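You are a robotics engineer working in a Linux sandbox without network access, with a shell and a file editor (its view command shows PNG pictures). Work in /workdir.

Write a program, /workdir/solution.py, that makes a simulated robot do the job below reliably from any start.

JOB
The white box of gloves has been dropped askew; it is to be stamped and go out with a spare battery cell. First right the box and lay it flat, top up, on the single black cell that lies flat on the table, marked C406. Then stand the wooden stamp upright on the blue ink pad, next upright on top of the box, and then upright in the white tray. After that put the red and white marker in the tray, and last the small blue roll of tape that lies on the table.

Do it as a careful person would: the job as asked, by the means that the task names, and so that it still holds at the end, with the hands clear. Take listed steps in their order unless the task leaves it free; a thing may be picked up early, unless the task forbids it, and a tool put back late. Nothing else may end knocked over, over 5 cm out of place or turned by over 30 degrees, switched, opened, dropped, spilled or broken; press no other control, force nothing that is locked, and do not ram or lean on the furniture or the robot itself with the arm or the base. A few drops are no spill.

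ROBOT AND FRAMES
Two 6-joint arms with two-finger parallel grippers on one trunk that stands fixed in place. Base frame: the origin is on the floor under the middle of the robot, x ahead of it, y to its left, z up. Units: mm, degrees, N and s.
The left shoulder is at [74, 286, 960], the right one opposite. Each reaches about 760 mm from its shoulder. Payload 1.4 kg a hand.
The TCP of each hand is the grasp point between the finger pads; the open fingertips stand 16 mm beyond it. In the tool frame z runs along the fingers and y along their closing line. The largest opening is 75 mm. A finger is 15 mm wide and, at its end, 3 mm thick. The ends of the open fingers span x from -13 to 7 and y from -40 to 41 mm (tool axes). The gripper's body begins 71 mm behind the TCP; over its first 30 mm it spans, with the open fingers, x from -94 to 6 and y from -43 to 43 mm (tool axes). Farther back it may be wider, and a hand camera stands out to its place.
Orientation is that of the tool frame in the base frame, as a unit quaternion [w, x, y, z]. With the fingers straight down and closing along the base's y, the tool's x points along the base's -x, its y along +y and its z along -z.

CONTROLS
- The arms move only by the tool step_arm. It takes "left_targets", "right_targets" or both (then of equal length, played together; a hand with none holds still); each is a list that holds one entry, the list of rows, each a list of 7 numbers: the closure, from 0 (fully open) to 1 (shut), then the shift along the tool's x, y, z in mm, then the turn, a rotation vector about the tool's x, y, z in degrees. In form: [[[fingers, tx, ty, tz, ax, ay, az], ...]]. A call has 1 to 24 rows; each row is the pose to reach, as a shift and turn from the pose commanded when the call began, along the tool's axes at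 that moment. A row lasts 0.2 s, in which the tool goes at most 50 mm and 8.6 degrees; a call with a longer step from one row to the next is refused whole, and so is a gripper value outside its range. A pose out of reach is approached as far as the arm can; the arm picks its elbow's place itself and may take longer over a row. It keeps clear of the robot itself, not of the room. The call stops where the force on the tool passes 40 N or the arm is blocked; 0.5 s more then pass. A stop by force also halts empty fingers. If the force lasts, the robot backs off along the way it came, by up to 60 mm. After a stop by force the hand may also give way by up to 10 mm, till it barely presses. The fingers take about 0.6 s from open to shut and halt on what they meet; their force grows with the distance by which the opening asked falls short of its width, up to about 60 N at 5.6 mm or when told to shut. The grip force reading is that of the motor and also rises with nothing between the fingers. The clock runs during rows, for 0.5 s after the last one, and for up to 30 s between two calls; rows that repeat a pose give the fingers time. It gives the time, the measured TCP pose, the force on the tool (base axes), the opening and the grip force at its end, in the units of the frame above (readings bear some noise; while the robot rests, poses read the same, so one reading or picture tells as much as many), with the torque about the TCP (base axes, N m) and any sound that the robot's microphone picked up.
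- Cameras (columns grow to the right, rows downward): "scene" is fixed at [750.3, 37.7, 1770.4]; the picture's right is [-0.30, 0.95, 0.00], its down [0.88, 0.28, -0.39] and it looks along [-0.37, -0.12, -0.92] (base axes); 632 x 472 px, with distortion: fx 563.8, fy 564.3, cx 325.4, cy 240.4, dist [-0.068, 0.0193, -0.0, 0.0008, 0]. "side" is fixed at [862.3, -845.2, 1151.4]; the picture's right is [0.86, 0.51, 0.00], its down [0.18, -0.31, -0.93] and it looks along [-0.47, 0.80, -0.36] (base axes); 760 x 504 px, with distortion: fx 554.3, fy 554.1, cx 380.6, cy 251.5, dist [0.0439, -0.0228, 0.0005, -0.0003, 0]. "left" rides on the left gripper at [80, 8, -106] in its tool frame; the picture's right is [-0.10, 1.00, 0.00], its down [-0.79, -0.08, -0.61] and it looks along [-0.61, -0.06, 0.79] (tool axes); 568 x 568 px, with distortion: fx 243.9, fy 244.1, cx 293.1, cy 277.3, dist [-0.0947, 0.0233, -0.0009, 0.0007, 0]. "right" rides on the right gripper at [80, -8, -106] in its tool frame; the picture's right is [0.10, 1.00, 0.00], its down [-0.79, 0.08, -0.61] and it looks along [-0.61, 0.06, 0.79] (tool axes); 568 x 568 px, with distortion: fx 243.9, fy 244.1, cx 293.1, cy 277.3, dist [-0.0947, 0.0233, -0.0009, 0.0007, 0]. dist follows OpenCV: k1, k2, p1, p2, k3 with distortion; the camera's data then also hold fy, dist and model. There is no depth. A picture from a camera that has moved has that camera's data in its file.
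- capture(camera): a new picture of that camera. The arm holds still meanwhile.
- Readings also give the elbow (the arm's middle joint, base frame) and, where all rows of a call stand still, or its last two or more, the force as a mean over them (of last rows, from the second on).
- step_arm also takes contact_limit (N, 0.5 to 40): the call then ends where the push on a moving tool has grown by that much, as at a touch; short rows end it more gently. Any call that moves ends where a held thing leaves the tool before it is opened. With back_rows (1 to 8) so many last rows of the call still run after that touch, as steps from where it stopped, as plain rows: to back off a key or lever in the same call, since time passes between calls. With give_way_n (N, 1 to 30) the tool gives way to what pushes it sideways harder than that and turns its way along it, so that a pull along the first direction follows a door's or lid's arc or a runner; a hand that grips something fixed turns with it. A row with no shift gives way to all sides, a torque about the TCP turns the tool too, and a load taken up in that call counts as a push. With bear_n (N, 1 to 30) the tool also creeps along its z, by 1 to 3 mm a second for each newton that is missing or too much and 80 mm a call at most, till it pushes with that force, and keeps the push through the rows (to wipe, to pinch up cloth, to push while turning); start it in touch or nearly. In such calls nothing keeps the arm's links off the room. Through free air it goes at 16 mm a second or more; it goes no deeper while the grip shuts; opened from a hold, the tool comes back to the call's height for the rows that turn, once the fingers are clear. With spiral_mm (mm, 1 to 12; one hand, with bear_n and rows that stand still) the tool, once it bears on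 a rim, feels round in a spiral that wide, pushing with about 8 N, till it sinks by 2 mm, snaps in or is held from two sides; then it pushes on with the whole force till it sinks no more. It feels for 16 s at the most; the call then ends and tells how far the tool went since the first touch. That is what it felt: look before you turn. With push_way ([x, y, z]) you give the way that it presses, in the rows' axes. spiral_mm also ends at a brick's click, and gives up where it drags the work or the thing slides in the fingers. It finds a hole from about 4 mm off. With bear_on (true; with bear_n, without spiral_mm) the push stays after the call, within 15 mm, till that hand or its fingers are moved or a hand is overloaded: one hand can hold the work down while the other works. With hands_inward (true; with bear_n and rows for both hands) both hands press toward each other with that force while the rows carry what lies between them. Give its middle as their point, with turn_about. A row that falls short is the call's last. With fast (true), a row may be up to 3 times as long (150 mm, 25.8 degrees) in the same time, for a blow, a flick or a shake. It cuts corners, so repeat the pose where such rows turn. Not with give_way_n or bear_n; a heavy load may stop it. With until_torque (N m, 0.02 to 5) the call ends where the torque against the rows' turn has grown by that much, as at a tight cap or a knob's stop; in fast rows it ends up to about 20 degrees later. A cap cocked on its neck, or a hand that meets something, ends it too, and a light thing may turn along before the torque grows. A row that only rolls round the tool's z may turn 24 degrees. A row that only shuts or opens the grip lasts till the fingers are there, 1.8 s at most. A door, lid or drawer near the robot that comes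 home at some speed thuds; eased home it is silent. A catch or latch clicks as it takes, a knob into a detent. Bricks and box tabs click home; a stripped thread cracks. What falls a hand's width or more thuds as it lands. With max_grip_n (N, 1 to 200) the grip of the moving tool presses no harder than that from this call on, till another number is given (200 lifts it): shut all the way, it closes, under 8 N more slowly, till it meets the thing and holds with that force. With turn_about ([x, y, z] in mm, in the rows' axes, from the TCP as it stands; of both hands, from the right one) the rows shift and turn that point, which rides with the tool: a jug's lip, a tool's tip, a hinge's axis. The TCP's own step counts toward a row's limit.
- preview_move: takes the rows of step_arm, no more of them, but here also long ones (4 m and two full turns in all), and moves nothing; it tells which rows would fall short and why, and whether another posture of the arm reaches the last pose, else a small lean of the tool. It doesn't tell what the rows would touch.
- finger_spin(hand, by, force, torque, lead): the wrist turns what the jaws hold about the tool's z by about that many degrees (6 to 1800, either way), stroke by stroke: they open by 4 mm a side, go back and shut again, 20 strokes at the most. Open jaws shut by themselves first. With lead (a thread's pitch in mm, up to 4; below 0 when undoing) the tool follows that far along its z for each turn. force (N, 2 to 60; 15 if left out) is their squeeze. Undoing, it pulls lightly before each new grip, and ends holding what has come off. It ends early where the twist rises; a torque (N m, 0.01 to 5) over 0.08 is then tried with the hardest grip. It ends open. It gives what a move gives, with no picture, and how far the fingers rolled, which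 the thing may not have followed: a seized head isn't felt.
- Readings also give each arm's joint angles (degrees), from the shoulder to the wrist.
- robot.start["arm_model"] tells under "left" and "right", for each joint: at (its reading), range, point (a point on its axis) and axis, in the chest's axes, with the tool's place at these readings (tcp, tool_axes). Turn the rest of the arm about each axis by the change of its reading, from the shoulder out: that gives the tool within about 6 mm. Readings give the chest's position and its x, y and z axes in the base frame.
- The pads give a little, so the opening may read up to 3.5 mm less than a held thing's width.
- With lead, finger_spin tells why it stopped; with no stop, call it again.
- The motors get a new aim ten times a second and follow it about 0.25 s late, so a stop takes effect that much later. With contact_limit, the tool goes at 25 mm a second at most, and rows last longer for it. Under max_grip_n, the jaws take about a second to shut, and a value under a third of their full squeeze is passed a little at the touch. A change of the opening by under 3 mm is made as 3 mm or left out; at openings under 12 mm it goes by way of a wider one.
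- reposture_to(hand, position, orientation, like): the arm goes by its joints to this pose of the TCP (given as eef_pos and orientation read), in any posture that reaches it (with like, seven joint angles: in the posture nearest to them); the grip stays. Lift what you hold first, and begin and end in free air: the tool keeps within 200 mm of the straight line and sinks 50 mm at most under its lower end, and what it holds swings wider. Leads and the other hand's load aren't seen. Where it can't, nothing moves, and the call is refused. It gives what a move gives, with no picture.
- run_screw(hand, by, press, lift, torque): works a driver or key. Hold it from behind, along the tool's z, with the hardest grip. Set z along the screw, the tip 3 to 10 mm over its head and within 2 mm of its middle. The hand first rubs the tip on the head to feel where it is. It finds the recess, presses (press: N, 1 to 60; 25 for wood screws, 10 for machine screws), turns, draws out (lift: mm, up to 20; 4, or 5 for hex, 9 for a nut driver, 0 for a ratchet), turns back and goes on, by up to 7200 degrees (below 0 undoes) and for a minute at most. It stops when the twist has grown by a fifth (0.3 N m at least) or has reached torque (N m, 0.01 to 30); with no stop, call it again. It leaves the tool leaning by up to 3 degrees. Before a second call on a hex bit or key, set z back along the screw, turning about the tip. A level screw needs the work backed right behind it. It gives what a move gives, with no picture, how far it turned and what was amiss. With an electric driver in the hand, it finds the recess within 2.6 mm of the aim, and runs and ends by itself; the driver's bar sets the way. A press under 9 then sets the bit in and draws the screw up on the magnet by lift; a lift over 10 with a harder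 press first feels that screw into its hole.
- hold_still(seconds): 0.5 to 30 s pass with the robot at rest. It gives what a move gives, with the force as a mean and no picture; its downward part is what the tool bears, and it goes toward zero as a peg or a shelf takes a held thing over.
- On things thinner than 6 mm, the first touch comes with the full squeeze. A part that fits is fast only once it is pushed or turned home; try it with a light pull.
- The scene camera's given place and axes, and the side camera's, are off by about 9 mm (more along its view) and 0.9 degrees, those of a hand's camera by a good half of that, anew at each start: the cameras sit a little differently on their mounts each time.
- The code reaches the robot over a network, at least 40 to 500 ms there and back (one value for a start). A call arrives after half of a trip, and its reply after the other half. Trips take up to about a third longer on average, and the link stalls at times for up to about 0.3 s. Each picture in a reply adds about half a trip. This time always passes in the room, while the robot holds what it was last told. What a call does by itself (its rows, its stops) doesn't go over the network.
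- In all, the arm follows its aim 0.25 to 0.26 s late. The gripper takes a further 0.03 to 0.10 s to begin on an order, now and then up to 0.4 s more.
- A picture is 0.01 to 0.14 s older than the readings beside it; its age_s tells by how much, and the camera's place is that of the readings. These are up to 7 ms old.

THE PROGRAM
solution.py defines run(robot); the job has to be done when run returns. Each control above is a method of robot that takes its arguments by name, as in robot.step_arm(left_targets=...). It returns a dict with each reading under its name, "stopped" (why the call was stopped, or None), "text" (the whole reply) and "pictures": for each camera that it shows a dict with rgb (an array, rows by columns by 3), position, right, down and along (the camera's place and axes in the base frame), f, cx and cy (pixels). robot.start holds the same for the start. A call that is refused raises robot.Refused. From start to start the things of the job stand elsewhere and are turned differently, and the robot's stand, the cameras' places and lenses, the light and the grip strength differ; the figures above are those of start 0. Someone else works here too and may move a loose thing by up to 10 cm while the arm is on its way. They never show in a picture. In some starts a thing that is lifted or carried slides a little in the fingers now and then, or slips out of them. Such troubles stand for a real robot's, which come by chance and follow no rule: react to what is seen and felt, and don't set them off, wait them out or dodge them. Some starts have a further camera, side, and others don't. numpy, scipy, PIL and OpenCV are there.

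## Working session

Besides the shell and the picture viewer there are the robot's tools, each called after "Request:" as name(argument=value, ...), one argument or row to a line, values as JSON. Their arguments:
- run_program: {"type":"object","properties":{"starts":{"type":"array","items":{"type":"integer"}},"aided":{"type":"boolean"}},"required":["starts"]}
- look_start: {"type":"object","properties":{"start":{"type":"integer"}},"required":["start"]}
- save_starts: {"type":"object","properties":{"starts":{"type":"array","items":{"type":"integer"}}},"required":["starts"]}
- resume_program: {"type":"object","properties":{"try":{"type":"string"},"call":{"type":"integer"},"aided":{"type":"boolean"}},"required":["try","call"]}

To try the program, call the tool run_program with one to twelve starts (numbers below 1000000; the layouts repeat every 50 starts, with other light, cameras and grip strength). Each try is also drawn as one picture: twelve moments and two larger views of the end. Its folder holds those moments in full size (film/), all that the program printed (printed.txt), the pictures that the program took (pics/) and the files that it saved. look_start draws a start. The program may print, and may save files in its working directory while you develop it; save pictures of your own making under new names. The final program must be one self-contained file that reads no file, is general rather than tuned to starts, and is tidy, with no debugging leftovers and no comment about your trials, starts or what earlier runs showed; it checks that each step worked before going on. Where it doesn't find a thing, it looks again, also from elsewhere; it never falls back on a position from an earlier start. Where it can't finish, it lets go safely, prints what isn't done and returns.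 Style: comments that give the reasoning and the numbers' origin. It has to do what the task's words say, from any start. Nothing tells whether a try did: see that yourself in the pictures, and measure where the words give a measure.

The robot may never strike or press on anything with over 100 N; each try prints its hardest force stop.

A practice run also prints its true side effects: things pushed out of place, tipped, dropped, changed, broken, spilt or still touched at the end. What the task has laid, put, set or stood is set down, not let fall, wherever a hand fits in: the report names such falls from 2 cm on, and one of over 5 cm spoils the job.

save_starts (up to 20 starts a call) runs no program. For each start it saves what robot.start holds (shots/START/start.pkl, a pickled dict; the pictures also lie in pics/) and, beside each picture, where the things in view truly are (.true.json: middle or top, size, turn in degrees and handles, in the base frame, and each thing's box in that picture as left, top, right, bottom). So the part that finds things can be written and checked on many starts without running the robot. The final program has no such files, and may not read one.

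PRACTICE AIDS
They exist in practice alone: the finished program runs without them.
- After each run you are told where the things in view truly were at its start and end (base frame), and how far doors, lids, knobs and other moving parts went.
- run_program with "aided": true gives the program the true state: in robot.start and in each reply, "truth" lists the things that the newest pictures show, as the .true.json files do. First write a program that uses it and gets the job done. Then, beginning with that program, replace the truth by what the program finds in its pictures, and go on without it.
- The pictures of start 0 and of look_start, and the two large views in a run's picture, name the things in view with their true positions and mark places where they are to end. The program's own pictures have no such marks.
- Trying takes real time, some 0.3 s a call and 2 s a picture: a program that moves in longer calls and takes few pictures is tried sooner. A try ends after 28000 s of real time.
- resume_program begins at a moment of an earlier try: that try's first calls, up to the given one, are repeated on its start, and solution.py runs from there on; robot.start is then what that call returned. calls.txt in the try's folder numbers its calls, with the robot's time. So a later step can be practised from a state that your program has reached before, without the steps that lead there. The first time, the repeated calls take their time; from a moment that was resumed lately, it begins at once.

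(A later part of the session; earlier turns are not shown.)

```bash
cd /workdir && cat src/p2_see.py
```

```text
# ---------------------------------------------------------------- pictures

def camera_pose(picture):
    T = shift(picture['position'])
    u, _, v = np.linalg.svd(np.array([picture['right'], picture['down'], picture['along']], float).T)
    T[:3, :3] = u @ v
    return T


class Picture:
    """A camera's picture as maps of how wooden, red, blue, light and dark each spot is."""

    def __init__(self, camera, data):
        self.camera = camera
        self.given = camera_pose(data)
        self.focal = np.array([data['f'], data.get('fy', data['f'])])
        self.centre = np.array([data['cx'], data['cy']])
        self.lens = np.asarray(data.get('dist', np.zeros(5)), float)
        self.size = np.array(data['rgb'].shape[1::-1])
        # Logarithms turn light and colour cast into offsets.  Most of any view is grey, so the
        # median colour is the cast.  The 10 added keeps the grain of dark spots down.
        r, g, b = np.moveaxis(np.log(cv2.GaussianBlur(data['rgb'].astype('f4'), (0, 0), .7) + 10), 2, 0)
        warm, cold, light = r - g - np.median(r - g), b - g - np.median(b - g), (r + g + b) / 3
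        colours = [np.minimum(-cold, 3 * warm + .2), warm + cold - .1, np.minimum(cold - warm, 4 * cold + .1)]
        white = np.exp(2 * (light - np.percentile(light, 99.5)))       # stresses the brightest things
        self.maps = {0: np.stack([np.maximum(c, 0) for c in colours] + [light, -light, light, white, -light])}

    def project(self, points):
        """Pixels of points given in the camera's frame."""
        xy = points[..., :2] / np.maximum(points[..., 2:], 1)
        rr = np.minimum((xy ** 2).sum(-1, keepdims=True), 6)
        k1, k2, p1, p2, k3 = self.lens
        xy = xy * (1 + rr * (k1 + rr * (k2 + rr * k3)) + 2 * (xy @ [p2, p1])[..., None]) + rr * [p2, p1]
        return xy * self.focal + self.centre

    def shows(self, pixels, border=4):
        return ((pixels > border) & (pixels < self.size - 1 - border)).all(-1)

    def contrast(self, pixels, normals, tone, reach):
        """0 to 1: how clearly the tone is stronger at `reach` pixels inside an outline than outside."""
        blur = int(reach / 2)
        if blur not in self.maps:
            self.maps[blur] = np.stack([cv2.GaussianBlur(m, (0, 0), blur) for m in self.maps[0]])
        inside, outside = (np.clip(pixels + s * reach * normals + .5, 0, self.size - 1).astype(int) for s in (-1, 1))
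        maps = self.maps[blur]
        step = maps[tone, inside[..., 1], inside[..., 0]] - maps[tone, outside[..., 1], outside[..., 0]]
        return np.tanh(np.where(tone == ANY, abs(step) / 2, np.maximum(step, 0)) / .35)

    def nearest_edges(self, pixels, normals, tone, reach):
        """For each outline sample, the pixels along its normal to the best edge within reach, and that edge's
        clearness from 0 (there is none) to 1."""
        along = np.arange(-reach - 1.5, reach + 1.6, .5)
        u, v = np.moveaxis(pixels[:, None] + along[:, None] * normals[:, None], 2, 0).astype('f4')
        profile = np.zeros(u.shape)
        for t in np.unique(tone):
            profile[tone == t] = cv2.remap(self.maps[0][t], u[tone == t], v[tone == t], cv2.INTER_CUBIC,
                                           borderMode=cv2.BORDER_REPLICATE)
        drop = profile[:, :-4] - profile[:, 4:]
        drop = np.where((tone == ANY)[:, None], abs(drop), drop)
        before, here, after, along = drop[:, :-2], drop[:, 1:-1], drop[:, 2:], along[3:-3]
        # 0.06 is about three times the grain of the noisiest camera.
        merit = np.where((here > .06) & (here >= before) & (here >= after),
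                         np.minimum(here, .4) * np.exp(-.5 * (along / reach) ** 2), 0)
        best = np.arange(len(merit)), merit.argmax(1)
        fine = (before - after)[best] / np.minimum((before + after - 2 * here)[best], -1e-6) / 4
        return np.where(merit[best] > 0, along[best[1]] + fine, 0), (merit[best] > 0) * np.minimum(here[best] / .15, 1)


class Outline:
    """Outline samples of a shape as a camera would see them, for one pose or many (in the camera's frame)."""

    def __init__(self, picture, edges, T):
        eye = inverse(T)[..., :, 3]
        self.points, self.tone = edges[:, :3], edges[:, 15].astype(int)
        seen = carry(T, self.points)
        self.pixels = picture.project(seen)
        tangent = picture.project(carry(T, self.points + edges[:, 3:6])) - self.pixels
        # Which of the two planes faces the camera tells on which side of the edge the outside is.
        self.sense = 1. * (eye @ edges[:, 6:10].T > 0) - (eye @ edges[:, 10:14].T > 0)
        stretch = length(tangent) + 1e-9
        self.normals = tangent[..., ::-1] * [-1, 1] * (self.sense / stretch)[..., None]
        self.span = abs(self.sense) * edges[:, 14] * stretch      # pixels of edge that a sample stands for
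        self.framed = picture.shows(self.pixels) & (seen[..., 2] > 40)


# ---------------------------------------------------------------- what is where

# Standard deviations, as steps for nudge() where they have six entries.
FIXED_CAMERA_ERROR = [7, 7, 14, .9, .9, .9]       # the brief: 9 mm, more along the view, and 0.9 degrees
MOUNT_ERROR = [3.5, 3.5, 7, .4, .4, .4]              # a good half of that for the hands' cameras
JOINT_ERROR = [.7, .7, .7, 3, 3, 3]               # the wrist's joints make most of the hand's 2 to 6 degrees
BASE_ERROR = [5, 5, 5]
POSTURE_ERROR = np.array([2.5, 2.5, 2.5, .6, .6, .6])   # what these leave over; it is new after 30 degrees of travel
LOADED_ERROR = np.array([4, 4, 6, 2, 2, 1])        # the same with the box's weight bending the arm
LYING = [12, 12, .5, .3, .3, 8]                   # a thing that rests on something level
BOLTED = [12, 12, .5, .3, .3, 1.5]                # the console is square with the table, which the robot faces
LOOSE = [12, 12, 10, 6, 6, 8]                     # a thing that may lean
JUST_SET_DOWN = [4, 4, 1, .5, .5, 3]              # opening fingers may push it a little
GRIPPED = [1.5, 1, 1.5, 2, 2, 1.5]                # in the tool's frame, just after the fingers have shut
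SLID = np.array([6, 1.5, 6, 2, 8, 2])             # a thing can slide and pivot between the pads
CREEP = [.4, .4, 0, 0, 0, .2]                     # allowed from picture to picture, so that no fit is final
FOUND, SURE = .58, .75                            # shares of an outline on its edges; clutter gives up to 0.5
WORK_AREA = ((230, 800), (-520, 560))             # x and y of the table as far as the arms reach


class World:
    """A Kalman filter over the things' poses and the errors of cameras and arms.

    self.x holds all corrections and self.P their covariance.  Methods that take x accept a stack
    of them, which gives the derivatives in one call.
    """

    def __init__(self, start):
        errors = {name: LYING for name in THINGS}
        errors['scene'] = FIXED_CAMERA_ERROR
        for hand in SIDE:
            errors.update({(hand, 'mount'): MOUNT_ERROR, (hand, 'joints'): JOINT_ERROR,
                           (hand, 'base'): BASE_ERROR, (hand, 'posture'): POSTURE_ERROR})
        ends = np.cumsum([len(e) for e in errors.values()])
        self.slot = {key: slice(end - len(errors[key]), end) for key, end in zip(errors, ends)}
        self.P = np.diag(np.concatenate(list(errors.values())) ** 2.)
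        self.x = np.zeros(len(self.P))
        self.anchor = {}    # thing -> the pose that its correction applies to; in the tool's frame while it is held
        self.holder = {}    # thing -> hand
        self.trust = {}     # thing -> how well the last pictures bore its pose out, as a support
        self.free_spot = None       # the pose of the place on the table that is chosen for putting a thing aside
        self.mount = {hand: inverse(tool_pose(hand, start)) @ camera_pose(start['pictures'][hand]) for hand in SIDE}
        self.q = {hand: joints_for(SIDE[hand], tool_pose(hand, start)) for hand in SIDE}
        self.opening = {hand: start[hand + '_grip_width'] for hand in SIDE}
        self.random = np.random.default_rng(0)

    # -- the state

    def read(self, reply):
        for hand in SIDE:
            self.arm_at(hand, tool_pose(hand, reply))
            self.opening[hand] = reply[hand + '_grip_width']

    def arm_at(self, hand, T):
        q = joints_for(SIDE[hand], T)
        error = LOADED_ERROR if self.holder.get('box') == hand else POSTURE_ERROR
        self.fade((hand, 'posture'), error, np.exp(-length(q - self.q[hand]) / 30))
        self.q[hand] = q

    def fade(self, key, error, keep=0.):
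        """Forgets a correction, all but the share `keep`."""
        s = self.slot[key]
        self.x[s] *= keep
        self.P[s] *= keep
        self.P[:, s] *= keep
        self.P[s, s] += np.diag(np.square(error) * (1 - keep ** 2))

    def loosen(self, key, error):
        self.P[self.slot[key], self.slot[key]] += np.diag(np.square(error))

    def put(self, name, T, error=None, holder=None):
        """Takes the thing to be at T, give or take the error, and to be in that hand or in none."""
        self.holder[name] = holder
        self.anchor[name] = inverse(self.tool(holder)) @ T if holder else T
        self.fade(name, error or (BOLTED if name == 'console' else LYING if lean(T) < 3 else LOOSE))

    def part(self, key, x):
        return (self.x if x is None else x)[..., self.slot[key]]

    def tool(self, hand, x=None):
        """Where the tool truly is."""
        T = forward(SIDE[hand], self.q[hand] + self.part((hand, 'joints'), x))[0]
        return nudge(shift(self.part((hand, 'base'), x)) @ T, self.part((hand, 'posture'), x))

    def reading_for(self, hand, T, here=False):
        """The joint readings that bring the tool truly to T; `here` if T is close to where it is now."""
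        if here:
            T = nudge(T, -self.part((hand, 'posture'), None))
        return joints_for(SIDE[hand], shift(-self.part((hand, 'base'), None)) @ T) - self.part((hand, 'joints'), None)

    def pose(self, name, x=None):
        if name == 'free spot':
            return self.free_spot
        if name in FINGERS:
            hand, sign = name
            return self.tool(hand, x) @ shift(sign * self.opening[hand] / 2 * Y)
        if self.holder[name]:
            return self.tool(self.holder[name], x) @ nudge(np.eye(4), self.part(name, x)) @ self.anchor[name]
        return nudge(self.anchor[name], self.part(name, x))

    def camera(self, picture, x=None):
        hand = picture.camera
        if hand in SIDE:
            return self.tool(hand, x) @ self.mount[hand] @ nudge(np.eye(4), self.part((hand, 'mount'), x))
        return picture.given @ nudge(np.eye(4), self.part(picture.camera, x))

    def lying(self):
        return [name for name in self.anchor if not self.holder[name]]

    def balls(self, hand):
        centres, radii = arm_balls(SIDE[hand], self.q[hand] + self.part((hand, 'joints'), None))
        return centres + self.part((hand, 'base'), None), radii

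    # -- fitting outlines

    def unhidden(self, name, eye, points):
        """Which of the points just outside a thing's outline the eye sees past the robot and the things."""
        free = np.ones(len(points), bool)
        for other in list(self.anchor) + FINGERS:
            local = carry(inverse(self.pose(other)), np.vstack([eye, points]))
            for solid in SHAPES[other].solids if other != name or SHAPES[name].plain else ():
                entry = solid.entry(local[0], local[1:])
                free &= np.isinf(entry) if other == name else (1 - entry) * length(points - eye) < 4
        rays = unit(points - eye)
        for hand in SIDE:
            local = carry(inverse(self.tool(hand)), np.vstack([eye, points]))
            free &= PALM.entry(local[0], local[1:]) > 1
            centres, radii = self.balls(hand)
            depth = rays @ (centres - eye).T
            miss = length(centres - eye) ** 2 - depth ** 2
            free &= ~((miss < radii ** 2) & (depth > 2 * radii) & (depth < length(points - eye)[:, None])).any(1)
        return free

    def visible_edges(self, picture, name):
        camera, T, shape = self.camera(picture), self.pose(name), SHAPES[name]
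        view = Outline(picture, shape.edges, inverse(camera) @ T)
        keep = np.flatnonzero((view.span > 0) & view.framed)
        points, eye = carry(T, view.points[keep]), camera[:3, 3]
        # An edge needs a free view of a few pixels beside it.
        outward = unit(np.cross(points - eye, shape.edges[keep, 3:6] @ T[:3, :3].T)) * view.sense[keep, None]
        pixel = outward * length(points - eye)[:, None] / picture.focal[0]
        return shape.edges[keep[self.unhidden(name, eye, points + .4 * pixel)
                                & self.unhidden(name, eye, points + 2.5 * pixel)]]

    def linearise(self, picture, edges):
        """Pixels, normals, tones and spans of the samples, and their pixels' derivatives by the state."""
        trials = self.x + np.vstack([0 * self.x, .01 * np.eye(len(self.x))])
        into_camera = inverse(self.camera(picture, trials))
        columns = []
        for name, rows in edges.items():
            T = into_camera @ self.pose(name, trials)
            view = Outline(picture, rows, T[0])
            pixels = picture.project(carry(T, view.points))
            columns.append((view.pixels, view.normals, view.tone, view.span,
                            np.moveaxis(pixels[1:] - pixels[0], 0, 2) / .01))
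        return [np.concatenate(c) for c in zip(*columns)]

    def coarse_fit(self, picture, edges):
        """Brings the outlines within a few pixels of their edges: a cross-entropy search over the
        eight directions in which the state's uncertainty moves them most."""
        pixels, normals, tone, span, J = self.linearise(picture, edges)
        some = self.random.choice(len(span), 250, p=np.sqrt(span) / np.sqrt(span).sum())
        pixels, normals, tone, J = pixels[some], normals[some], tone[some], J[some]
        root = np.linalg.cholesky(self.P)
        ways = root @ np.linalg.svd((J @ root).reshape(-1, len(root)), full_matrices=False)[2][:8].T
        mean, spread = np.zeros(8), 1.4 ** 2 * np.eye(8)
        for _ in range(12):
            trials = self.random.multivariate_normal(mean, spread, 700)
            moved = np.moveaxis(J @ ways @ trials.T, 2, 0)
            scatter = np.median(length(moved - moved.mean(0)))
            if scatter < 1.2:
                break
            score = picture.contrast(pixels + moved, normals, tone, np.clip(scatter / 2, 2, 8)).mean(1)
            best = trials[np.argsort(.002 * (trials ** 2).sum(1) - score)[:30]]
            mean, spread = best.mean(0), .8 * np.cov(best.T) + .15 * spread
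        self.x = self.x + ways @ mean

    def fit(self, picture, names, start=None):
        """Updates the state from the outlines of these things, beginning at `start` or with a coarse search.

        For each thing of which enough is in view it gives the support, that is the share of the
        outline which lies on an edge of the right tone, and the outline's length in pixels.
        """
        prior = self.x
        self.x = prior if start is None else start
        for reach in (None, 5, 3, 2, 2) if start is None else (3, 2, 2):
            if reach != 2:
                edges = {name: self.visible_edges(picture, name) for name in names}
                edges = {name: rows for name, rows in edges.items() if len(rows) > 7}
            if not edges:
                self.x = prior
                return {}, {}
            if reach is None:
                self.coarse_fit(picture, edges)
                continue
            pixels, normals, tone, span, J = self.linearise(picture, edges)
            J = np.einsum('nk,nkp->np', normals, J)
            offset, clear = picture.nearest_edges(pixels, normals, tone, reach)
            origin = self.x
            for _ in range(4):
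                # Neighbouring samples err alike: 30 pixels of edge count as one measurement, good to 0.7 pixels.
                miss = offset - J @ (self.x - origin)
                weight = clear * span / 30 / .7 ** 2 / (1 + (miss / (reach / 3)) ** 2)
                gain = np.eye(len(prior)) + self.P @ J.T @ (weight[:, None] * J)
                self.x = prior + np.linalg.solve(gain, self.P @ J.T @ (weight * (offset + J @ (origin - prior))))
        P = np.linalg.solve(gain, self.P)
        self.P = (P + P.T) / 2
        owner = np.repeat(np.arange(len(edges)), [len(rows) for rows in edges.values()])
        hit = span * clear * (abs(miss) < 1.5)
        spans, hits = np.bincount(owner, np.where(tone == MAYBE_DARK, hit, span)), np.bincount(owner, hit)
        kept = [(name, k) for k, name in enumerate(edges) if spans[k] > 40]
        return {name: hits[k] / spans[k] for name, k in kept}, {name: spans[k] for name, k in kept}

    # -- searching

    def floor_under(self, name, places):
        """The height on which a thing would rest at these places (x, y)."""
        z = np.full(len(places), TABLE_Z)
        for other, (a, b, top) in RESTS_ON.get(name, {}).items():
            if other in self.lying():
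                T = self.pose(other)
                z = np.maximum(z, (abs((places - T[:2, 3]) @ T[:2, :2]) < (a, b)).all(1) * (T[2, 3] + top))
        return z

    def mask_for(self, picture, name):
        """The pixels that belong to the robot and to other things, except those that this one may rest on."""
        into_camera = inverse(self.camera(picture))
        others = [key for key in list(self.anchor) + FINGERS if key != name and key not in RESTS_ON.get(name, ())]
        bodies = [carry(self.pose(key), solid.corners) for key in others for solid in SHAPES[key].solids]
        ball = lathe([(-.9, .5), (0, 1.05), (.9, .5)], 8)
        bodies += [centre + radius * ball for hand in SIDE for centre, radius in zip(*self.balls(hand))]
        masked = np.zeros(picture.size[::-1], 'u1')
        for corners in bodies:
            seen = carry(into_camera, corners)
            if seen[:, 2].min() > 20:
                cv2.fillConvexPoly(masked, cv2.convexHull(picture.project(seen).round().astype('i4')), 1)
        return cv2.dilate(masked, np.ones((7, 7), 'u1')) > 0

    def likeness(self, picture, edges, poses, reach, masked):
        """0 to 1 for each pose: how well the outline would fit the picture there."""
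        into_camera, scores = inverse(self.camera(picture)), []
        for batch in np.array_split(poses, len(poses) // 300 + 1):
            view = Outline(picture, edges, into_camera @ batch)
            u, v = np.moveaxis(np.clip(view.pixels, 0, picture.size - 1).astype(int), 2, 0)
            open_span = view.span * view.framed * ~masked[v, u]
            seen = (open_span * picture.contrast(view.pixels, view.normals, view.tone, reach)).sum(1)
            # A part that can't be seen counts a third as much as one that is missing.
            scores.append(seen / ((2 * open_span.sum(1) + view.span.sum(1)) / 3 + 1e-6))
        return np.concatenate(scores)

    def search(self, picture, name, near, radius, rest):
        """The pose that fits best, or None; anywhere on the table or within the radius of a place.
        `rest` is the way in which the thing is taken to lie."""
        shape, into_camera, masked = SHAPES[name], inverse(self.camera(picture)), self.mask_for(picture, name)
        places = grid(*(np.arange(low, high, shape.pitch) for low, high in WORK_AREA))
        if near is not None:
            places = places[length(places - near[:2]) < radius]
        places = np.c_[places, self.floor_under(name, places)]
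        middles = carry(into_camera, places + [0, 0, shape.edges[0, 2]])
        pixels = picture.project(middles)
        keep = picture.shows(pixels, -20) & (middles[:, 2] > 60)
        if not keep.any():
            return None
        scale = picture.focal[0] / np.median(middles[keep, 2])      # pixels for a millimetre
        tone = int(shape.edges[0, 15])
        if tone in (WOOD, RED, BLUE):
            # Only places with the thing's own colour close by are worth trying.
            away = cv2.distanceTransform(((picture.maps[0][tone] < .2) | masked).astype('u1'), cv2.DIST_L2, 3)
            u, v = np.clip(pixels, 0, picture.size - 1).astype(int).T
            keep &= away[v, u] * middles[:, 2] / picture.focal[0] < (35 if name in ('marker', 'stamp') else 25)
        if not keep.any():
            return None
        size = length(shape.edges[:, :2]).max()
        step = np.degrees(1.9 * shape.pitch / max(size, 45))
        period = 360 if lean(rest) else shape.period
        poses = (shift(places[keep])[:, None] @ turn(Z, np.arange(0, period, step)) @ rest).reshape(-1, 4, 4)
        scores = self.likeness(picture, shape.edges[::len(shape.edges) // 50], poses,
                               np.clip(.7 * shape.pitch * scale, 1.5, 9), masked)
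        # The best few are refined by ever smaller random steps.
        poses = poses[np.argsort(-scores)[:20]]
        for step in shape.pitch * np.array([.5, .35, .25, .15, .1]):
            spread = [step, step, 0, 0, 0, np.degrees(step / size) * (period > 1)]
            trials = nudge(poses[:, None], self.random.normal(size=(len(poses), 30, 6)) * spread)
            trials[:, 0] = poses
            scores = self.likeness(picture, shape.edges[::3], trials.reshape(-1, 4, 4), np.clip(step * scale, 1.5, 9),
                                   masked).reshape(len(poses), -1)
            poses, scores = trials[np.arange(len(poses)), scores.argmax(1)], scores.max(1)
        return poses[scores.argmax()] if scores.max() > .28 else None

    # -- taking in a picture

    def saved(self):
        return self.x.copy(), self.P.copy(), dict(self.anchor), dict(self.holder)

    def restore(self, state):
        self.x, self.P, self.anchor, self.holder = state[0].copy(), state[1].copy(), dict(state[2]), dict(state[3])

    def best_fit(self, picture, names, least):
        """Fits several times if need be, as the coarse search can go astray, and gives supports and spans.
        The update is dropped unless the best support reaches `least`."""
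        before = self.saved()
        best = -1, before, {}, {}
        for attempt in range(6):
            support, spans = self.fit(picture, names)
            mean = np.average(list(support.values()), weights=np.sqrt(list(spans.values()))) if support else 0
            if mean > best[0]:
                best = mean, self.saved(), support, spans
            self.restore(before)
            if best[0] > .75 - .04 * attempt or not support:
                break
        if max(best[2].values(), default=0) < least:
            return {}, {}
        self.restore(best[1])
        return best[2:]

    def candidate(self, picture, name, near, radius, rest):
        """Searches for a thing and tries the find out.  Gives its pose and its support."""
        T = self.search(picture, name, near, radius, rest)
        if T is None:
            return None, 0
        before = self.saved()
        self.put(name, T)
        support, T = self.fit(picture, [name], self.x)[0].get(name, 0), self.pose(name)
        self.restore(before)
        return T, support

    def find(self, picture, name, old, everywhere):
        """A pose for the thing that fits clearly better than its old support, or None."""
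        near, radius = (None, 0) if everywhere else (self.pose(name)[:3, 3], 40 if old > FOUND else 130)
        rests = SHAPES[name].rests
        if name == 'box' and 'tray' not in self.anchor:
            rests = [shift(40 * Z)]       # it was dropped onto the tray, which it mostly hides
        if name == 'tray' and name not in self.anchor:
            if 'box' not in self.anchor:
                return None
            near, radius = self.pose('box')[:3, 3], 70
        best, needed = None, max(FOUND, old + .2)
        for rest in rests:
            if needed < .95:
                T, support = self.candidate(picture, name, near, radius, rest)
                # A fallen thing is rarer and has more freedom to fit, so it must fit better.
                if support > needed + .1 * (lean(rest) > 0):
                    best, needed = T, support
        return best

    def clearness(self, picture, name, span):
        """The share of a thing's outline that is in view.  A hand's camera sees far things too small and flat."""
        T = inverse(self.camera(picture)) @ self.pose(name)
        view = Outline(picture, SHAPES[name].edges, T)
        if picture.camera in SIDE and length(T[:3, 3]) > 420:
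            return 0
        return span / (view.span @ (view.tone != MAYBE_DARK))

    def follow(self, picture, name):
        """Fits a thing in a hand and gives its support.  It is taken to have slid only if that fits clearly better."""
        before, best = self.saved(), (-1, None)
        for share in (.05, 1, 2.5):
            self.restore(before)
            self.loosen(name, share * SLID)
            support = self.best_fit(picture, [name], .4)[0].get(name, 0)
            if support > best[0] + .15:
                best = support, self.saved()
            if best[0] > SURE:
                break
        self.restore(best[1])
        return best[0]

    def observe(self, picture, seek=()):
        """Updates everything from one picture, and gives the support of each thing in view.

        A thing that doesn't fit is searched for around its old place, since someone may have moved
        it; the things in `seek` are searched for on the whole table.
        """
        hand = picture.camera
        if hand in SIDE:
            # The picture's own pose is newer than the last reading: the arm may have been settling.
            self.arm_at(hand, picture.given @ inverse(self.mount[hand]))
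            self.best_fit(picture, [(hand, -1), (hand, 1)], .5)
        for name in self.lying():
            self.loosen(name, CREEP)
        before = self.saved()
        support, spans = self.best_fit(picture, self.lying(), .65)
        clear = {name: self.clearness(picture, name, spans[name]) for name in support}
        moved = {}
        # Where nothing fits a hand's picture, it is not known where its camera is.
        for name in THINGS if support or hand not in SIDE else ():
            old = support.get(name, self.trust.get(name, 0))
            if not self.holder.get(name) and old < SURE and (name in seek or clear.get(name, 0) > .55):
                T = self.find(picture, name, old, name in seek)
                if T is not None:
                    moved[name] = T
                    self.put(name, T)
        misfits = [name for name, share in support.items() if share < .4 and name not in moved]
        if moved or misfits:
            # The wrong outlines may have pulled at the rest, so the picture is taken in anew without them.
            fitted = self.x
            self.restore(before)
            for name, T in moved.items():
                self.put(name, T)
            support.update(self.fit(picture, [name for name in self.lying() if name not in misfits], fitted)[0])
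        for name, share in support.items():
            # A glimpse of an outline changes the trust in its place less than a full view.
            weight = 1 if name in moved else min(clear.get(name, 0), .8)
            self.trust[name] = weight * share + (1 - weight) * self.trust.get(name, 0)
        for name in self.anchor:
            if self.holder[name]:
                support[name] = self.follow(picture, name)
        return support
```

```bash
cd /workdir && cat src/p3_plan.py
```

```text
# ---------------------------------------------------------------- keeping clear

# The robot's shelf, its mast and the feet of its arms, as the fixed cameras show them.
TRUNK = [Solid(cuboid((-60, 180), (-400, 400), (853, 893))), Solid(cuboid((-45, 45), (-45, 45), (893, 1600)))]
TRUNK += [Solid(lathe([(-67, 45), (45, 45)], 8) + arm_base(side)) for side in (-1, 1)]
FINGERTIP = np.array([6.5, 0, 16.5])
TOO_RISKY = 4       # about 2 mm of overlap at the fingertips, to which the soft arm gives way


class Room:
    """What one arm has to keep clear of, as the world is known now; the other arm is parked aside."""

    def __init__(self, world, hand, handled=None, carried=False):
        self.world, self.hand, self.side = world, hand, SIDE[hand]
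        solids = {name: SHAPES[name].solids for name in world.lying() if not (carried and name == handled)}
        if handled == 'box' and 'tray' in solids:
            # Level fingers could pass its thin walls unnoticed, between the points that stand for them.
            solids['tray'] = [Solid(SHAPES['tray'].corners)]
        # The stamp topples at a touch, so it gets a wider berth: pose, solids and margin of each obstacle.
        self.obstacles = [(world.pose(name), solids[name], 10 * (name == 'stamp' != handled)) for name in solids]
        self.obstacles += [(np.eye(4), [solid], 0) for solid in TRUNK]
        if 'console' in world.anchor:
            self.obstacles += [(world.pose('console'), [solid], 0) for solid in FIXTURE]

    def risk(self, points, radii, error):
        """For each set of balls: every obstacle adds 1 if they touch it, and e times less for each
        `error` of room that is left."""
        sets, spots = points.shape[:-1], np.ascontiguousarray(points.reshape(-1, 3).T, 'f4')
        radii, error = (np.broadcast_to(np.float32(a), sets).ravel() for a in (radii, error))
        worst = [((spots[2] - TABLE_Z - radii) / error).reshape(sets).min(-1)]
        for T, solids, margin in self.obstacles:
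            corners, into = np.vstack([solid.corners for solid in solids]).astype('f4'), inverse(T).astype('f4')
            local = into[:3, :3] @ spots + into[:3, 3:]
            # The gap to a box around all its solids is good enough for what is far from it.
            gap = np.maximum(corners.min(0)[:, None] - local, local - corners.max(0)[:, None]).max(0)
            close = np.flatnonzero(gap < radii + margin + 6 * error)
            gap[close] = np.min([(solid.planes[:, :3] @ local[:, close] + solid.planes[:, 3:]).max(0)
                                 for solid in solids], 0)
            worst.append(((gap - radii - margin) / error).reshape(sets).min(-1))
        return np.exp(-np.maximum(worst, -8)).sum(0)

    def arm_risk(self, q, opening, load=np.empty((0, 3)), slack=0):
        """The risk at joint readings q, with a load given by points in the tool's frame."""
        q = q + self.world.part((self.hand, 'joints'), None)
        T = forward(self.side, q)[0]
        finger = FINGER_POINTS + opening / 2 * Y
        points = np.vstack([finger, finger * [1, -1, 1], load])
        centres, radii = arm_balls(self.side, q)
        centres, radii = centres[..., :-3, :], np.r_[np.zeros(len(points)), radii[:-3]]    # not those at the shoulder
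        points = np.concatenate([carry(T, points), centres], -2)
        # After a close look the fingertips are good to 1.5 mm, and the hand's attitude to 1.2 degrees.
        away = length(points - carry(T, FINGERTIP[None]))[0]
        error = 1.5 + slack + .02 * np.minimum(away, 250)
        return self.risk(points + self.world.part((self.hand, 'base'), None), radii, error)

    def reach_cost(self, poses):
        """Joint readings for sets of poses, and what their nearness to the joints' limits costs."""
        q = self.world.reading_for(self.hand, poses)
        room = joint_room(q).min(-1)
        return q, np.where(room > 1.5, 3 * np.exp(-np.maximum(room, 0) / 4), np.inf)

    def touch_cost(self, q, opening):
        """For sets of joint readings: 3 for the worst risk of 1."""
        risk = self.arm_risk(q.reshape(-1, 6), opening).reshape(q.shape[:-1]).max(-1)
        return np.where(risk < TOO_RISKY, 3 * risk, np.inf)

    def route(self, start, goal, opening, load=np.empty((0, 3))):
        """Joint readings to pass on the way to the goal, joined by straight lines in joint space;
        None if every way tried runs into something."""
        def leg_cost(a, b):
            travel = joint_travel(self.side, a, b)
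            steps = np.linspace(a, b, int(travel / 15) + 2)
            # On its way the arm strays a few millimetres more than where it is watched.
            risk = self.arm_risk(steps, opening, load, slack=2.5)
            return np.inf if risk.max() > limit else travel * (1 / 300 + risk.mean() / 4)

        limit = max(1, 1.2 * self.arm_risk(np.array([start, goal]), opening, load, slack=2.5).max())
        ups, downs = ([(above, leg_cost(q, above))
                       for above in [q] + [raised(self.side, q, height) for height in (30, 70, 130, 200)]]
                      for q in (start, goal))
        ways = [(up + leg_cost(a, b) + down, [a, b]) for i, (a, up) in enumerate(ups)
                for j, (b, down) in enumerate(downs) if up + down < np.inf and (abs(i - j) < 2 or i * j == 0)]
        if not any(cost < np.inf for cost, _ in ways) and not len(load):
            middle = np.array([0., 10, 85, 75, 90, 0])      # high and close to the robot, fingers down
            ways = [(up + leg_cost(a, middle) + leg_cost(middle, b) + down, [a, middle, b])
                    for a, up in ups for b, down in downs if up + down < np.inf]
        cost, stops = min(ways, key=lambda way: way[0], default=(np.inf, None))
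        if cost == np.inf:
            return None
        return [q for q in stops if q is not start and q is not goal] + [goal]


def joint_travel(side, a, b):
    """About how far the hand goes between two sets of joint angles; a degree of turn counts as 4 mm."""
    T = forward(side, np.linspace(a, b, 7))[0]
    cosine = (np.einsum('nij,nij->n', T[1:, :3, :3], T[:-1, :3, :3]) - 1) / 2
    return 6 * max(length(np.diff(T[:, :3, 3], axis=0)).max(), 4 * np.degrees(np.arccos(min(cosine.min(), 1))))


# ---------------------------------------------------------------- grasps and set-downs

HOVER = 55 * Z      # high enough for the open fingers to pass over what they are to take


class Grasps:
    """Ways to take a thing, as arrays with one entry for each.

    hold: the tool's pose in the thing's frame once the fingers are shut.
    entry: that pose while they are still open.
    way_out: the shift in the thing's frame that frees the fingers; None if they leave upward.
    """

    def __init__(self, hold, cost, width, opening, entry=None, way_out=None):
        self.hold, self.cost, self.width, self.opening, self.way_out = hold, cost, width, opening, way_out
        self.entry = hold if entry is None else entry

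    def stand_off(self, T, index):
        """The shift that frees the fingers from the thing at T."""
        if self.way_out is None:
            return HOVER + 0 * T[..., :3, 3]
        return (T[..., :3, :3] @ self.way_out[index][..., None])[..., 0]


def _from_above(middle, headings, tilts, contacts, width, opening):
    """Grasps with a level closing line, about which the fingers lean; leaning is what lengthens the reach.
    contacts: where the thing's middle may lie between the pads, the better place first."""
    a, tilt, k = grid(headings, tilts, range(len(contacts))).T
    hold = shift(middle) @ turn(Z, a) @ turn(Y, 90 - tilt) @ AHEAD @ shift(-np.array(contacts)[k.astype(int)])
    return Grasps(hold, (tilt / 65) ** 2 + 2 * k, width, opening)


def _pinches():
    """Only the box's 66 mm of height fit between the fingers, so it is pinched by top and bottom,
    with level fingers, somewhere along an edge that stands free."""
    holds, entries, ways, pitches = [], [], [], []
    for facing, half_length, half_width in ((0, 107, 61), (90, 61, 107), (180, 107, 61), (270, 61, 107)):
        across = half_width - np.r_[8, 14, 20, 28:half_width:16]
        u, depth, skew, roll, pitch = grid(np.r_[across, -across], (17, 21, 26, 34), range(-60, 61, 10), (-90, 90),
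                                           (0, 3, 6)).T
        tip = turn(Z, facing) @ shift(np.c_[depth - half_length, u, 0 * u + 33]) @ turn(Z, skew)
        tool = turn(X, roll) @ AHEAD @ shift(-FINGERTIP)
        holds.append(tip @ tool)
        entries.append(tip @ shift(-10 * X) @ turn(Y, pitch) @ shift(10 * X) @ tool)
        ways.append(-(depth[:, None] + 14) * turn(Z, facing)[:3, 0])
        pitches.append(pitch)
    hold, entry, way_out, pitch = (np.concatenate(a) for a in (holds, entries, ways, pitches))
    # The box's 4 N pry the jaws apart the harder, the shorter the pads' hold is along the lever.
    pad = grid(np.arange(-34, 8, 3), [0], np.arange(-26, 17, 3))
    pad = carry(hold, pad[pad[:, 0] > np.interp(-pad[:, 2], -FINGER[:, 0], FINGER[:, 1])])[..., :2]
    inside = (abs(pad) < (105, 59)).all(-1)
    middle = (pad * inside[..., None]).sum(1) / np.maximum(inside.sum(1), 1)[:, None]
    along = np.einsum('npk,nk->np', pad - middle[:, None], unit(middle))
    extent = np.sqrt(12 * (along ** 2 * inside).sum(1) / np.maximum(inside.sum(1), 1))
    prying = 4 * length(middle) / np.maximum(extent, 1)
    freed = ~(abs(pad + way_out[:, None, :2]) < (115, 69)).all(-1).any(-1)
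    keep = freed & (prying < 36)        # the grip has about 60 N
    return Grasps(hold[keep], ((prying / 24) ** 3 + (pitch / 8) ** 2)[keep], 66, 75, entry[keep], way_out[keep])


# The marker, the tape and a fallen stamp are so low that only the fingers' tips get below their middle.
GRASPS = {'box': _pinches(),
          'stamp': _from_above(62 * Z, range(0, 360, 15), (-55, -48, -20, 0, 15, 30, 40, 50, 60, 68, 75),
                               [(-3, 0, -2), (1, 0, 7)], 31, 56),
          'marker': _from_above(9 * Z, (0, 180), range(-40, 61, 5), [(3.5, 0, 10)], 17, 42),
          'tape': _from_above(10.5 * Z, range(0, 360, 10), (0, 10, 20, 30, 38, 46, 54), [(3, 0, 10)], 62, 75)}


# Where things go in the tray, in the order in which they come: spots as (to the left, away from the robot),
# and the room wanted around them.  The marker lies aslant, so that the left arm can lean along it.
BERTHS = {'stamp': ([(-62, -28)], 0), 'marker': (np.linspace((35, -50), (-50, 50), 9), 18), 'tape': ([(52, 22)], 40)}


def set_downs(world, name, goal):
    """Poses in which the thing may end, in the goal's frame, and what each costs."""
    if goal == 'cell':
        x, y, a = grid(range(-18, 19, 6), range(-18, 19, 6), range(0, 360, 10)).T
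        cost = (x ** 2 + y ** 2) / 18 ** 2 + np.sqrt(abs(np.sin(np.radians(a))))     # squarely on it is tidiest
    elif goal == 'pad':
        # Turned by 20 degrees, the stamp's 62 x 32 mm still fit on the 96 x 58 mm of ink.
        x, y, a = grid((-10, 0, 10), [0], (-20, -10, 0, 10, 20, 160, 170, 180, 190, 200)).T
        cost = (x / 20) ** 2 + (np.sin(np.radians(a)) / .5) ** 2
    elif goal == 'box':
        x, y, a = grid(range(-45, 46, 15), range(-24, 25, 12), range(0, 360, 15)).T
        cost = (x / 40) ** 2 + (y / 25) ** 2
    elif goal == 'free spot':
        x, y, a = grid((-15, 0, 15), (-15, 0, 15), range(0, 360, 15)).T
        cost = (x ** 2 + y ** 2) / 20 ** 2
    else:
        x, y, a = grid(range(-72, 73, 8), range(-48, 49, 8), range(0, 360, 15)).T
        T = world.pose('tray')
        berths = {key: np.array(spots) * np.sign([T[1, 0], T[0, 1]]) for key, (spots, _) in BERTHS.items()}
        cost = (length(np.c_[x, y] - berths[name].mean(0)) / 30) ** 2
        points = carry(shift(np.c_[x, y, 0 * x]) @ turn(Z, a), surface(name))[..., :2]
        for later in list(BERTHS)[list(BERTHS).index(name) + 1:]:
            gap = length(points[:, :, None] - berths[later]).min((1, 2)) - BERTHS[later][1]
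            cost += 3 * np.exp(-np.maximum(gap, -6) / 6)
        keep = (cost < 14) & (abs(points) < (91, 66)).all((1, 2))
        x, y, a, cost = x[keep], y[keep], a[keep], cost[keep]
    return shift(np.c_[x, y, 0 * x + rest_height(name, goal)]) @ turn(Z, a), cost


def surface(name):
    """Some 80 points that stand for a thing while it is carried."""
    edges = SHAPES[name].edges
    return edges[::len(edges) // 80 + 1, :3]


def stance(T, stand_off):
    """The poses that the tool passes around a grasp or a set-down at T."""
    return np.stack([T, shift(stand_off / 2) @ T, shift(stand_off) @ T, shift(HOVER) @ T], -3)


def strain_cost(side, q, hold):
    """The box's weight keeps the TCP under its aim.  Friction adds some 12 mm to that, and an arm that
    rests 80 mm off its aim counts as blocked."""
    sunk = length((forward(side, q - bending(side, q, hold))[0] - forward(side, q)[0])[..., :3, 3])
    return np.exp((sunk - 60) / 4)


def best_pairs(world, hand, name, goal, index, hold, cost):
    """Pairs these grasps (by their index in GRASPS, hold and cost) with set-downs.  Gives the best few as
    (cost, position in index, set-down in the goal's frame)."""
    grasps, room = GRASPS[name], Room(world, hand, name, carried=True)
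    local, end_cost = set_downs(world, name, goal)
    ends = world.pose(goal) @ local
    # The thing's lowest 9 mm are left out, as it is meant to touch its support.
    body = np.maximum(surface(name), [-np.inf, -np.inf, 9])
    end_cost = end_cost + 5 * np.minimum(room.risk(carry(ends, body), 0, 2.5), 8)
    total = (cost[:, None] + end_cost).ravel()
    starts = world.reading_for(hand, world.pose(name) @ hold)
    order, found = np.argsort(total), []
    for batch in np.array_split(order, len(order) // 4000 + 1):
        # What follows only adds to the costs, so it ends once no pair can beat the best.
        bound = min([pair[0] for pair in found], default=np.inf)
        if total[batch[0]] > bound:
            break
        g, e = np.divmod(batch, len(ends))
        q, extra = room.reach_cost(stance(ends[e] @ hold[g], grasps.stand_off(ends[e], index[g])))
        so_far = total[batch] + extra + (abs(q[:, 0] - starts[g]).max(-1) / (70 if name == 'box' else 200)) ** 2
        if name == 'box':
            so_far += strain_cost(SIDE[hand], q[:, -1], hold[g])
        keep = np.argsort(so_far)[:min(500, (so_far < bound).sum())]
        if len(keep):
            costs = so_far[keep] + room.touch_cost(q[keep], grasps.opening)
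            found += [(c, g[k], local[e[k]]) for c, k in zip(costs, keep) if c < np.inf]
    return sorted(found, key=lambda pair: pair[0])[:40]


def pick_costs(world, hand, name, index):
    """What it costs to take the thing, as it lies now, with each of these grasps."""
    grasps, room, T = GRASPS[name], Room(world, hand, name), world.pose(name)
    poses = stance(T @ grasps.entry[index], grasps.stand_off(T, index))
    q, cost = room.reach_cost(poses)
    keep = np.flatnonzero(cost < np.inf)
    for batch in np.array_split(keep, len(keep) // 500 + 1) if len(keep) else ():
        cost[batch] += room.touch_cost(q[batch, :3], grasps.opening)
        if name == 'box':
            cost[batch] += strain_cost(SIDE[hand], q[batch, -1], grasps.hold[index[batch]])
    return cost + grasps.cost[index]


def plan(world, name, goal, failed=()):
    """The best way to bring the thing to its goal, as (cost, hand, index of the grasp, set-down), or None.
    Grasps like those that have failed, given as (hand, index), cost more."""
    grasps, options = GRASPS[name], []
    for hand in SIDE:
        cost = pick_costs(world, hand, name, np.arange(len(grasps.cost)))
        for k in (k for failing_hand, k in failed if failing_hand == hand):
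            cost += 2 * np.exp(-length(carry(grasps.entry - grasps.entry[k], -100 * Z[None])[:, 0]) / 40)
        index = np.argsort(cost)[:min(200, (cost < np.inf).sum())]
        if len(index):
            options += [(c, hand, index[k], end)
                        for c, k, end in best_pairs(world, hand, name, goal, index, grasps.hold[index], cost[index])]
    for option in sorted(options, key=lambda option: option[0])[:12]:
        _, hand, k, end = option
        start, stop = (world.reading_for(hand, shift(HOVER) @ T @ grasps.hold[k])
                       for T in (world.pose(name), world.pose(goal) @ end))
        load = carry(inverse(grasps.hold[k]), surface(name))
        if Room(world, hand, name, carried=True).route(start, stop, grasps.width, load):
            return option
    return None


def swept_by(world, option):
    """Points that the arm and the box take up in this way of moving the box."""
    _, hand, k, end = option
    grasps, ends = GRASPS['box'], np.array([world.pose('box'), world.pose('cell') @ end])
    tools = stance(ends @ grasps.hold[k], grasps.stand_off(ends, k))
    parts = (arm_balls(SIDE[hand], world.reading_for(hand, tools))[0], carry(tools, FINGER_POINTS),
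             carry(ends, surface('box')))
    return np.vstack([part.reshape(-1, 3) for part in parts])


def in_the_way(world, option):
    """The small thing that makes moving the box much riskier than it need be, and the points from
    which to keep it; None if there is none."""
    state, present = world.saved(), [name for name in SMALL if name in world.anchor]
    world.anchor = {name: T for name, T in world.anchor.items() if name not in present}
    bare = plan(world, 'box', 'cell')
    world.restore(state)
    if bare is None or not present or option and option[0] < bare[0] + 3:
        return None
    swept = swept_by(world, bare)
    return min(present, key=lambda name: length(carry(world.pose(name), surface(name))[:, None] - swept).min()), swept


def free_spot(world, name, avoid=np.empty((0, 3))):
    """A place for the thing with room around it, near the middle of where both hands reach."""
    spots = grid(range(300, 521, 10), range(-300, 301, 10), [TABLE_Z + 40])
    # Between the things that are on it, there surely is table.
    sides = ConvexHull([world.pose(other)[:2, 3] for other in world.anchor]).equations
    outside = np.maximum((spots[:, :2] @ sides[:, :2].T + sides[:, 2]).max(1), 0)
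    points = np.vstack([avoid] + [carry(world.pose(other), np.vstack([SHAPES[other].corners, surface(other)]))
                                  for other in world.lying() if other != name])
    room = np.array([length(points - spot).min() for spot in spots])
    cost = outside / 5 + np.exp((130 - room) / 25) + (length(spots[:, :2] - [400, 0]) / 200) ** 2
    cost[world.floor_under('stamp', spots[:, :2]) > TABLE_Z] = np.inf
    return shift(spots[cost.argmin()] - 40 * Z)
```

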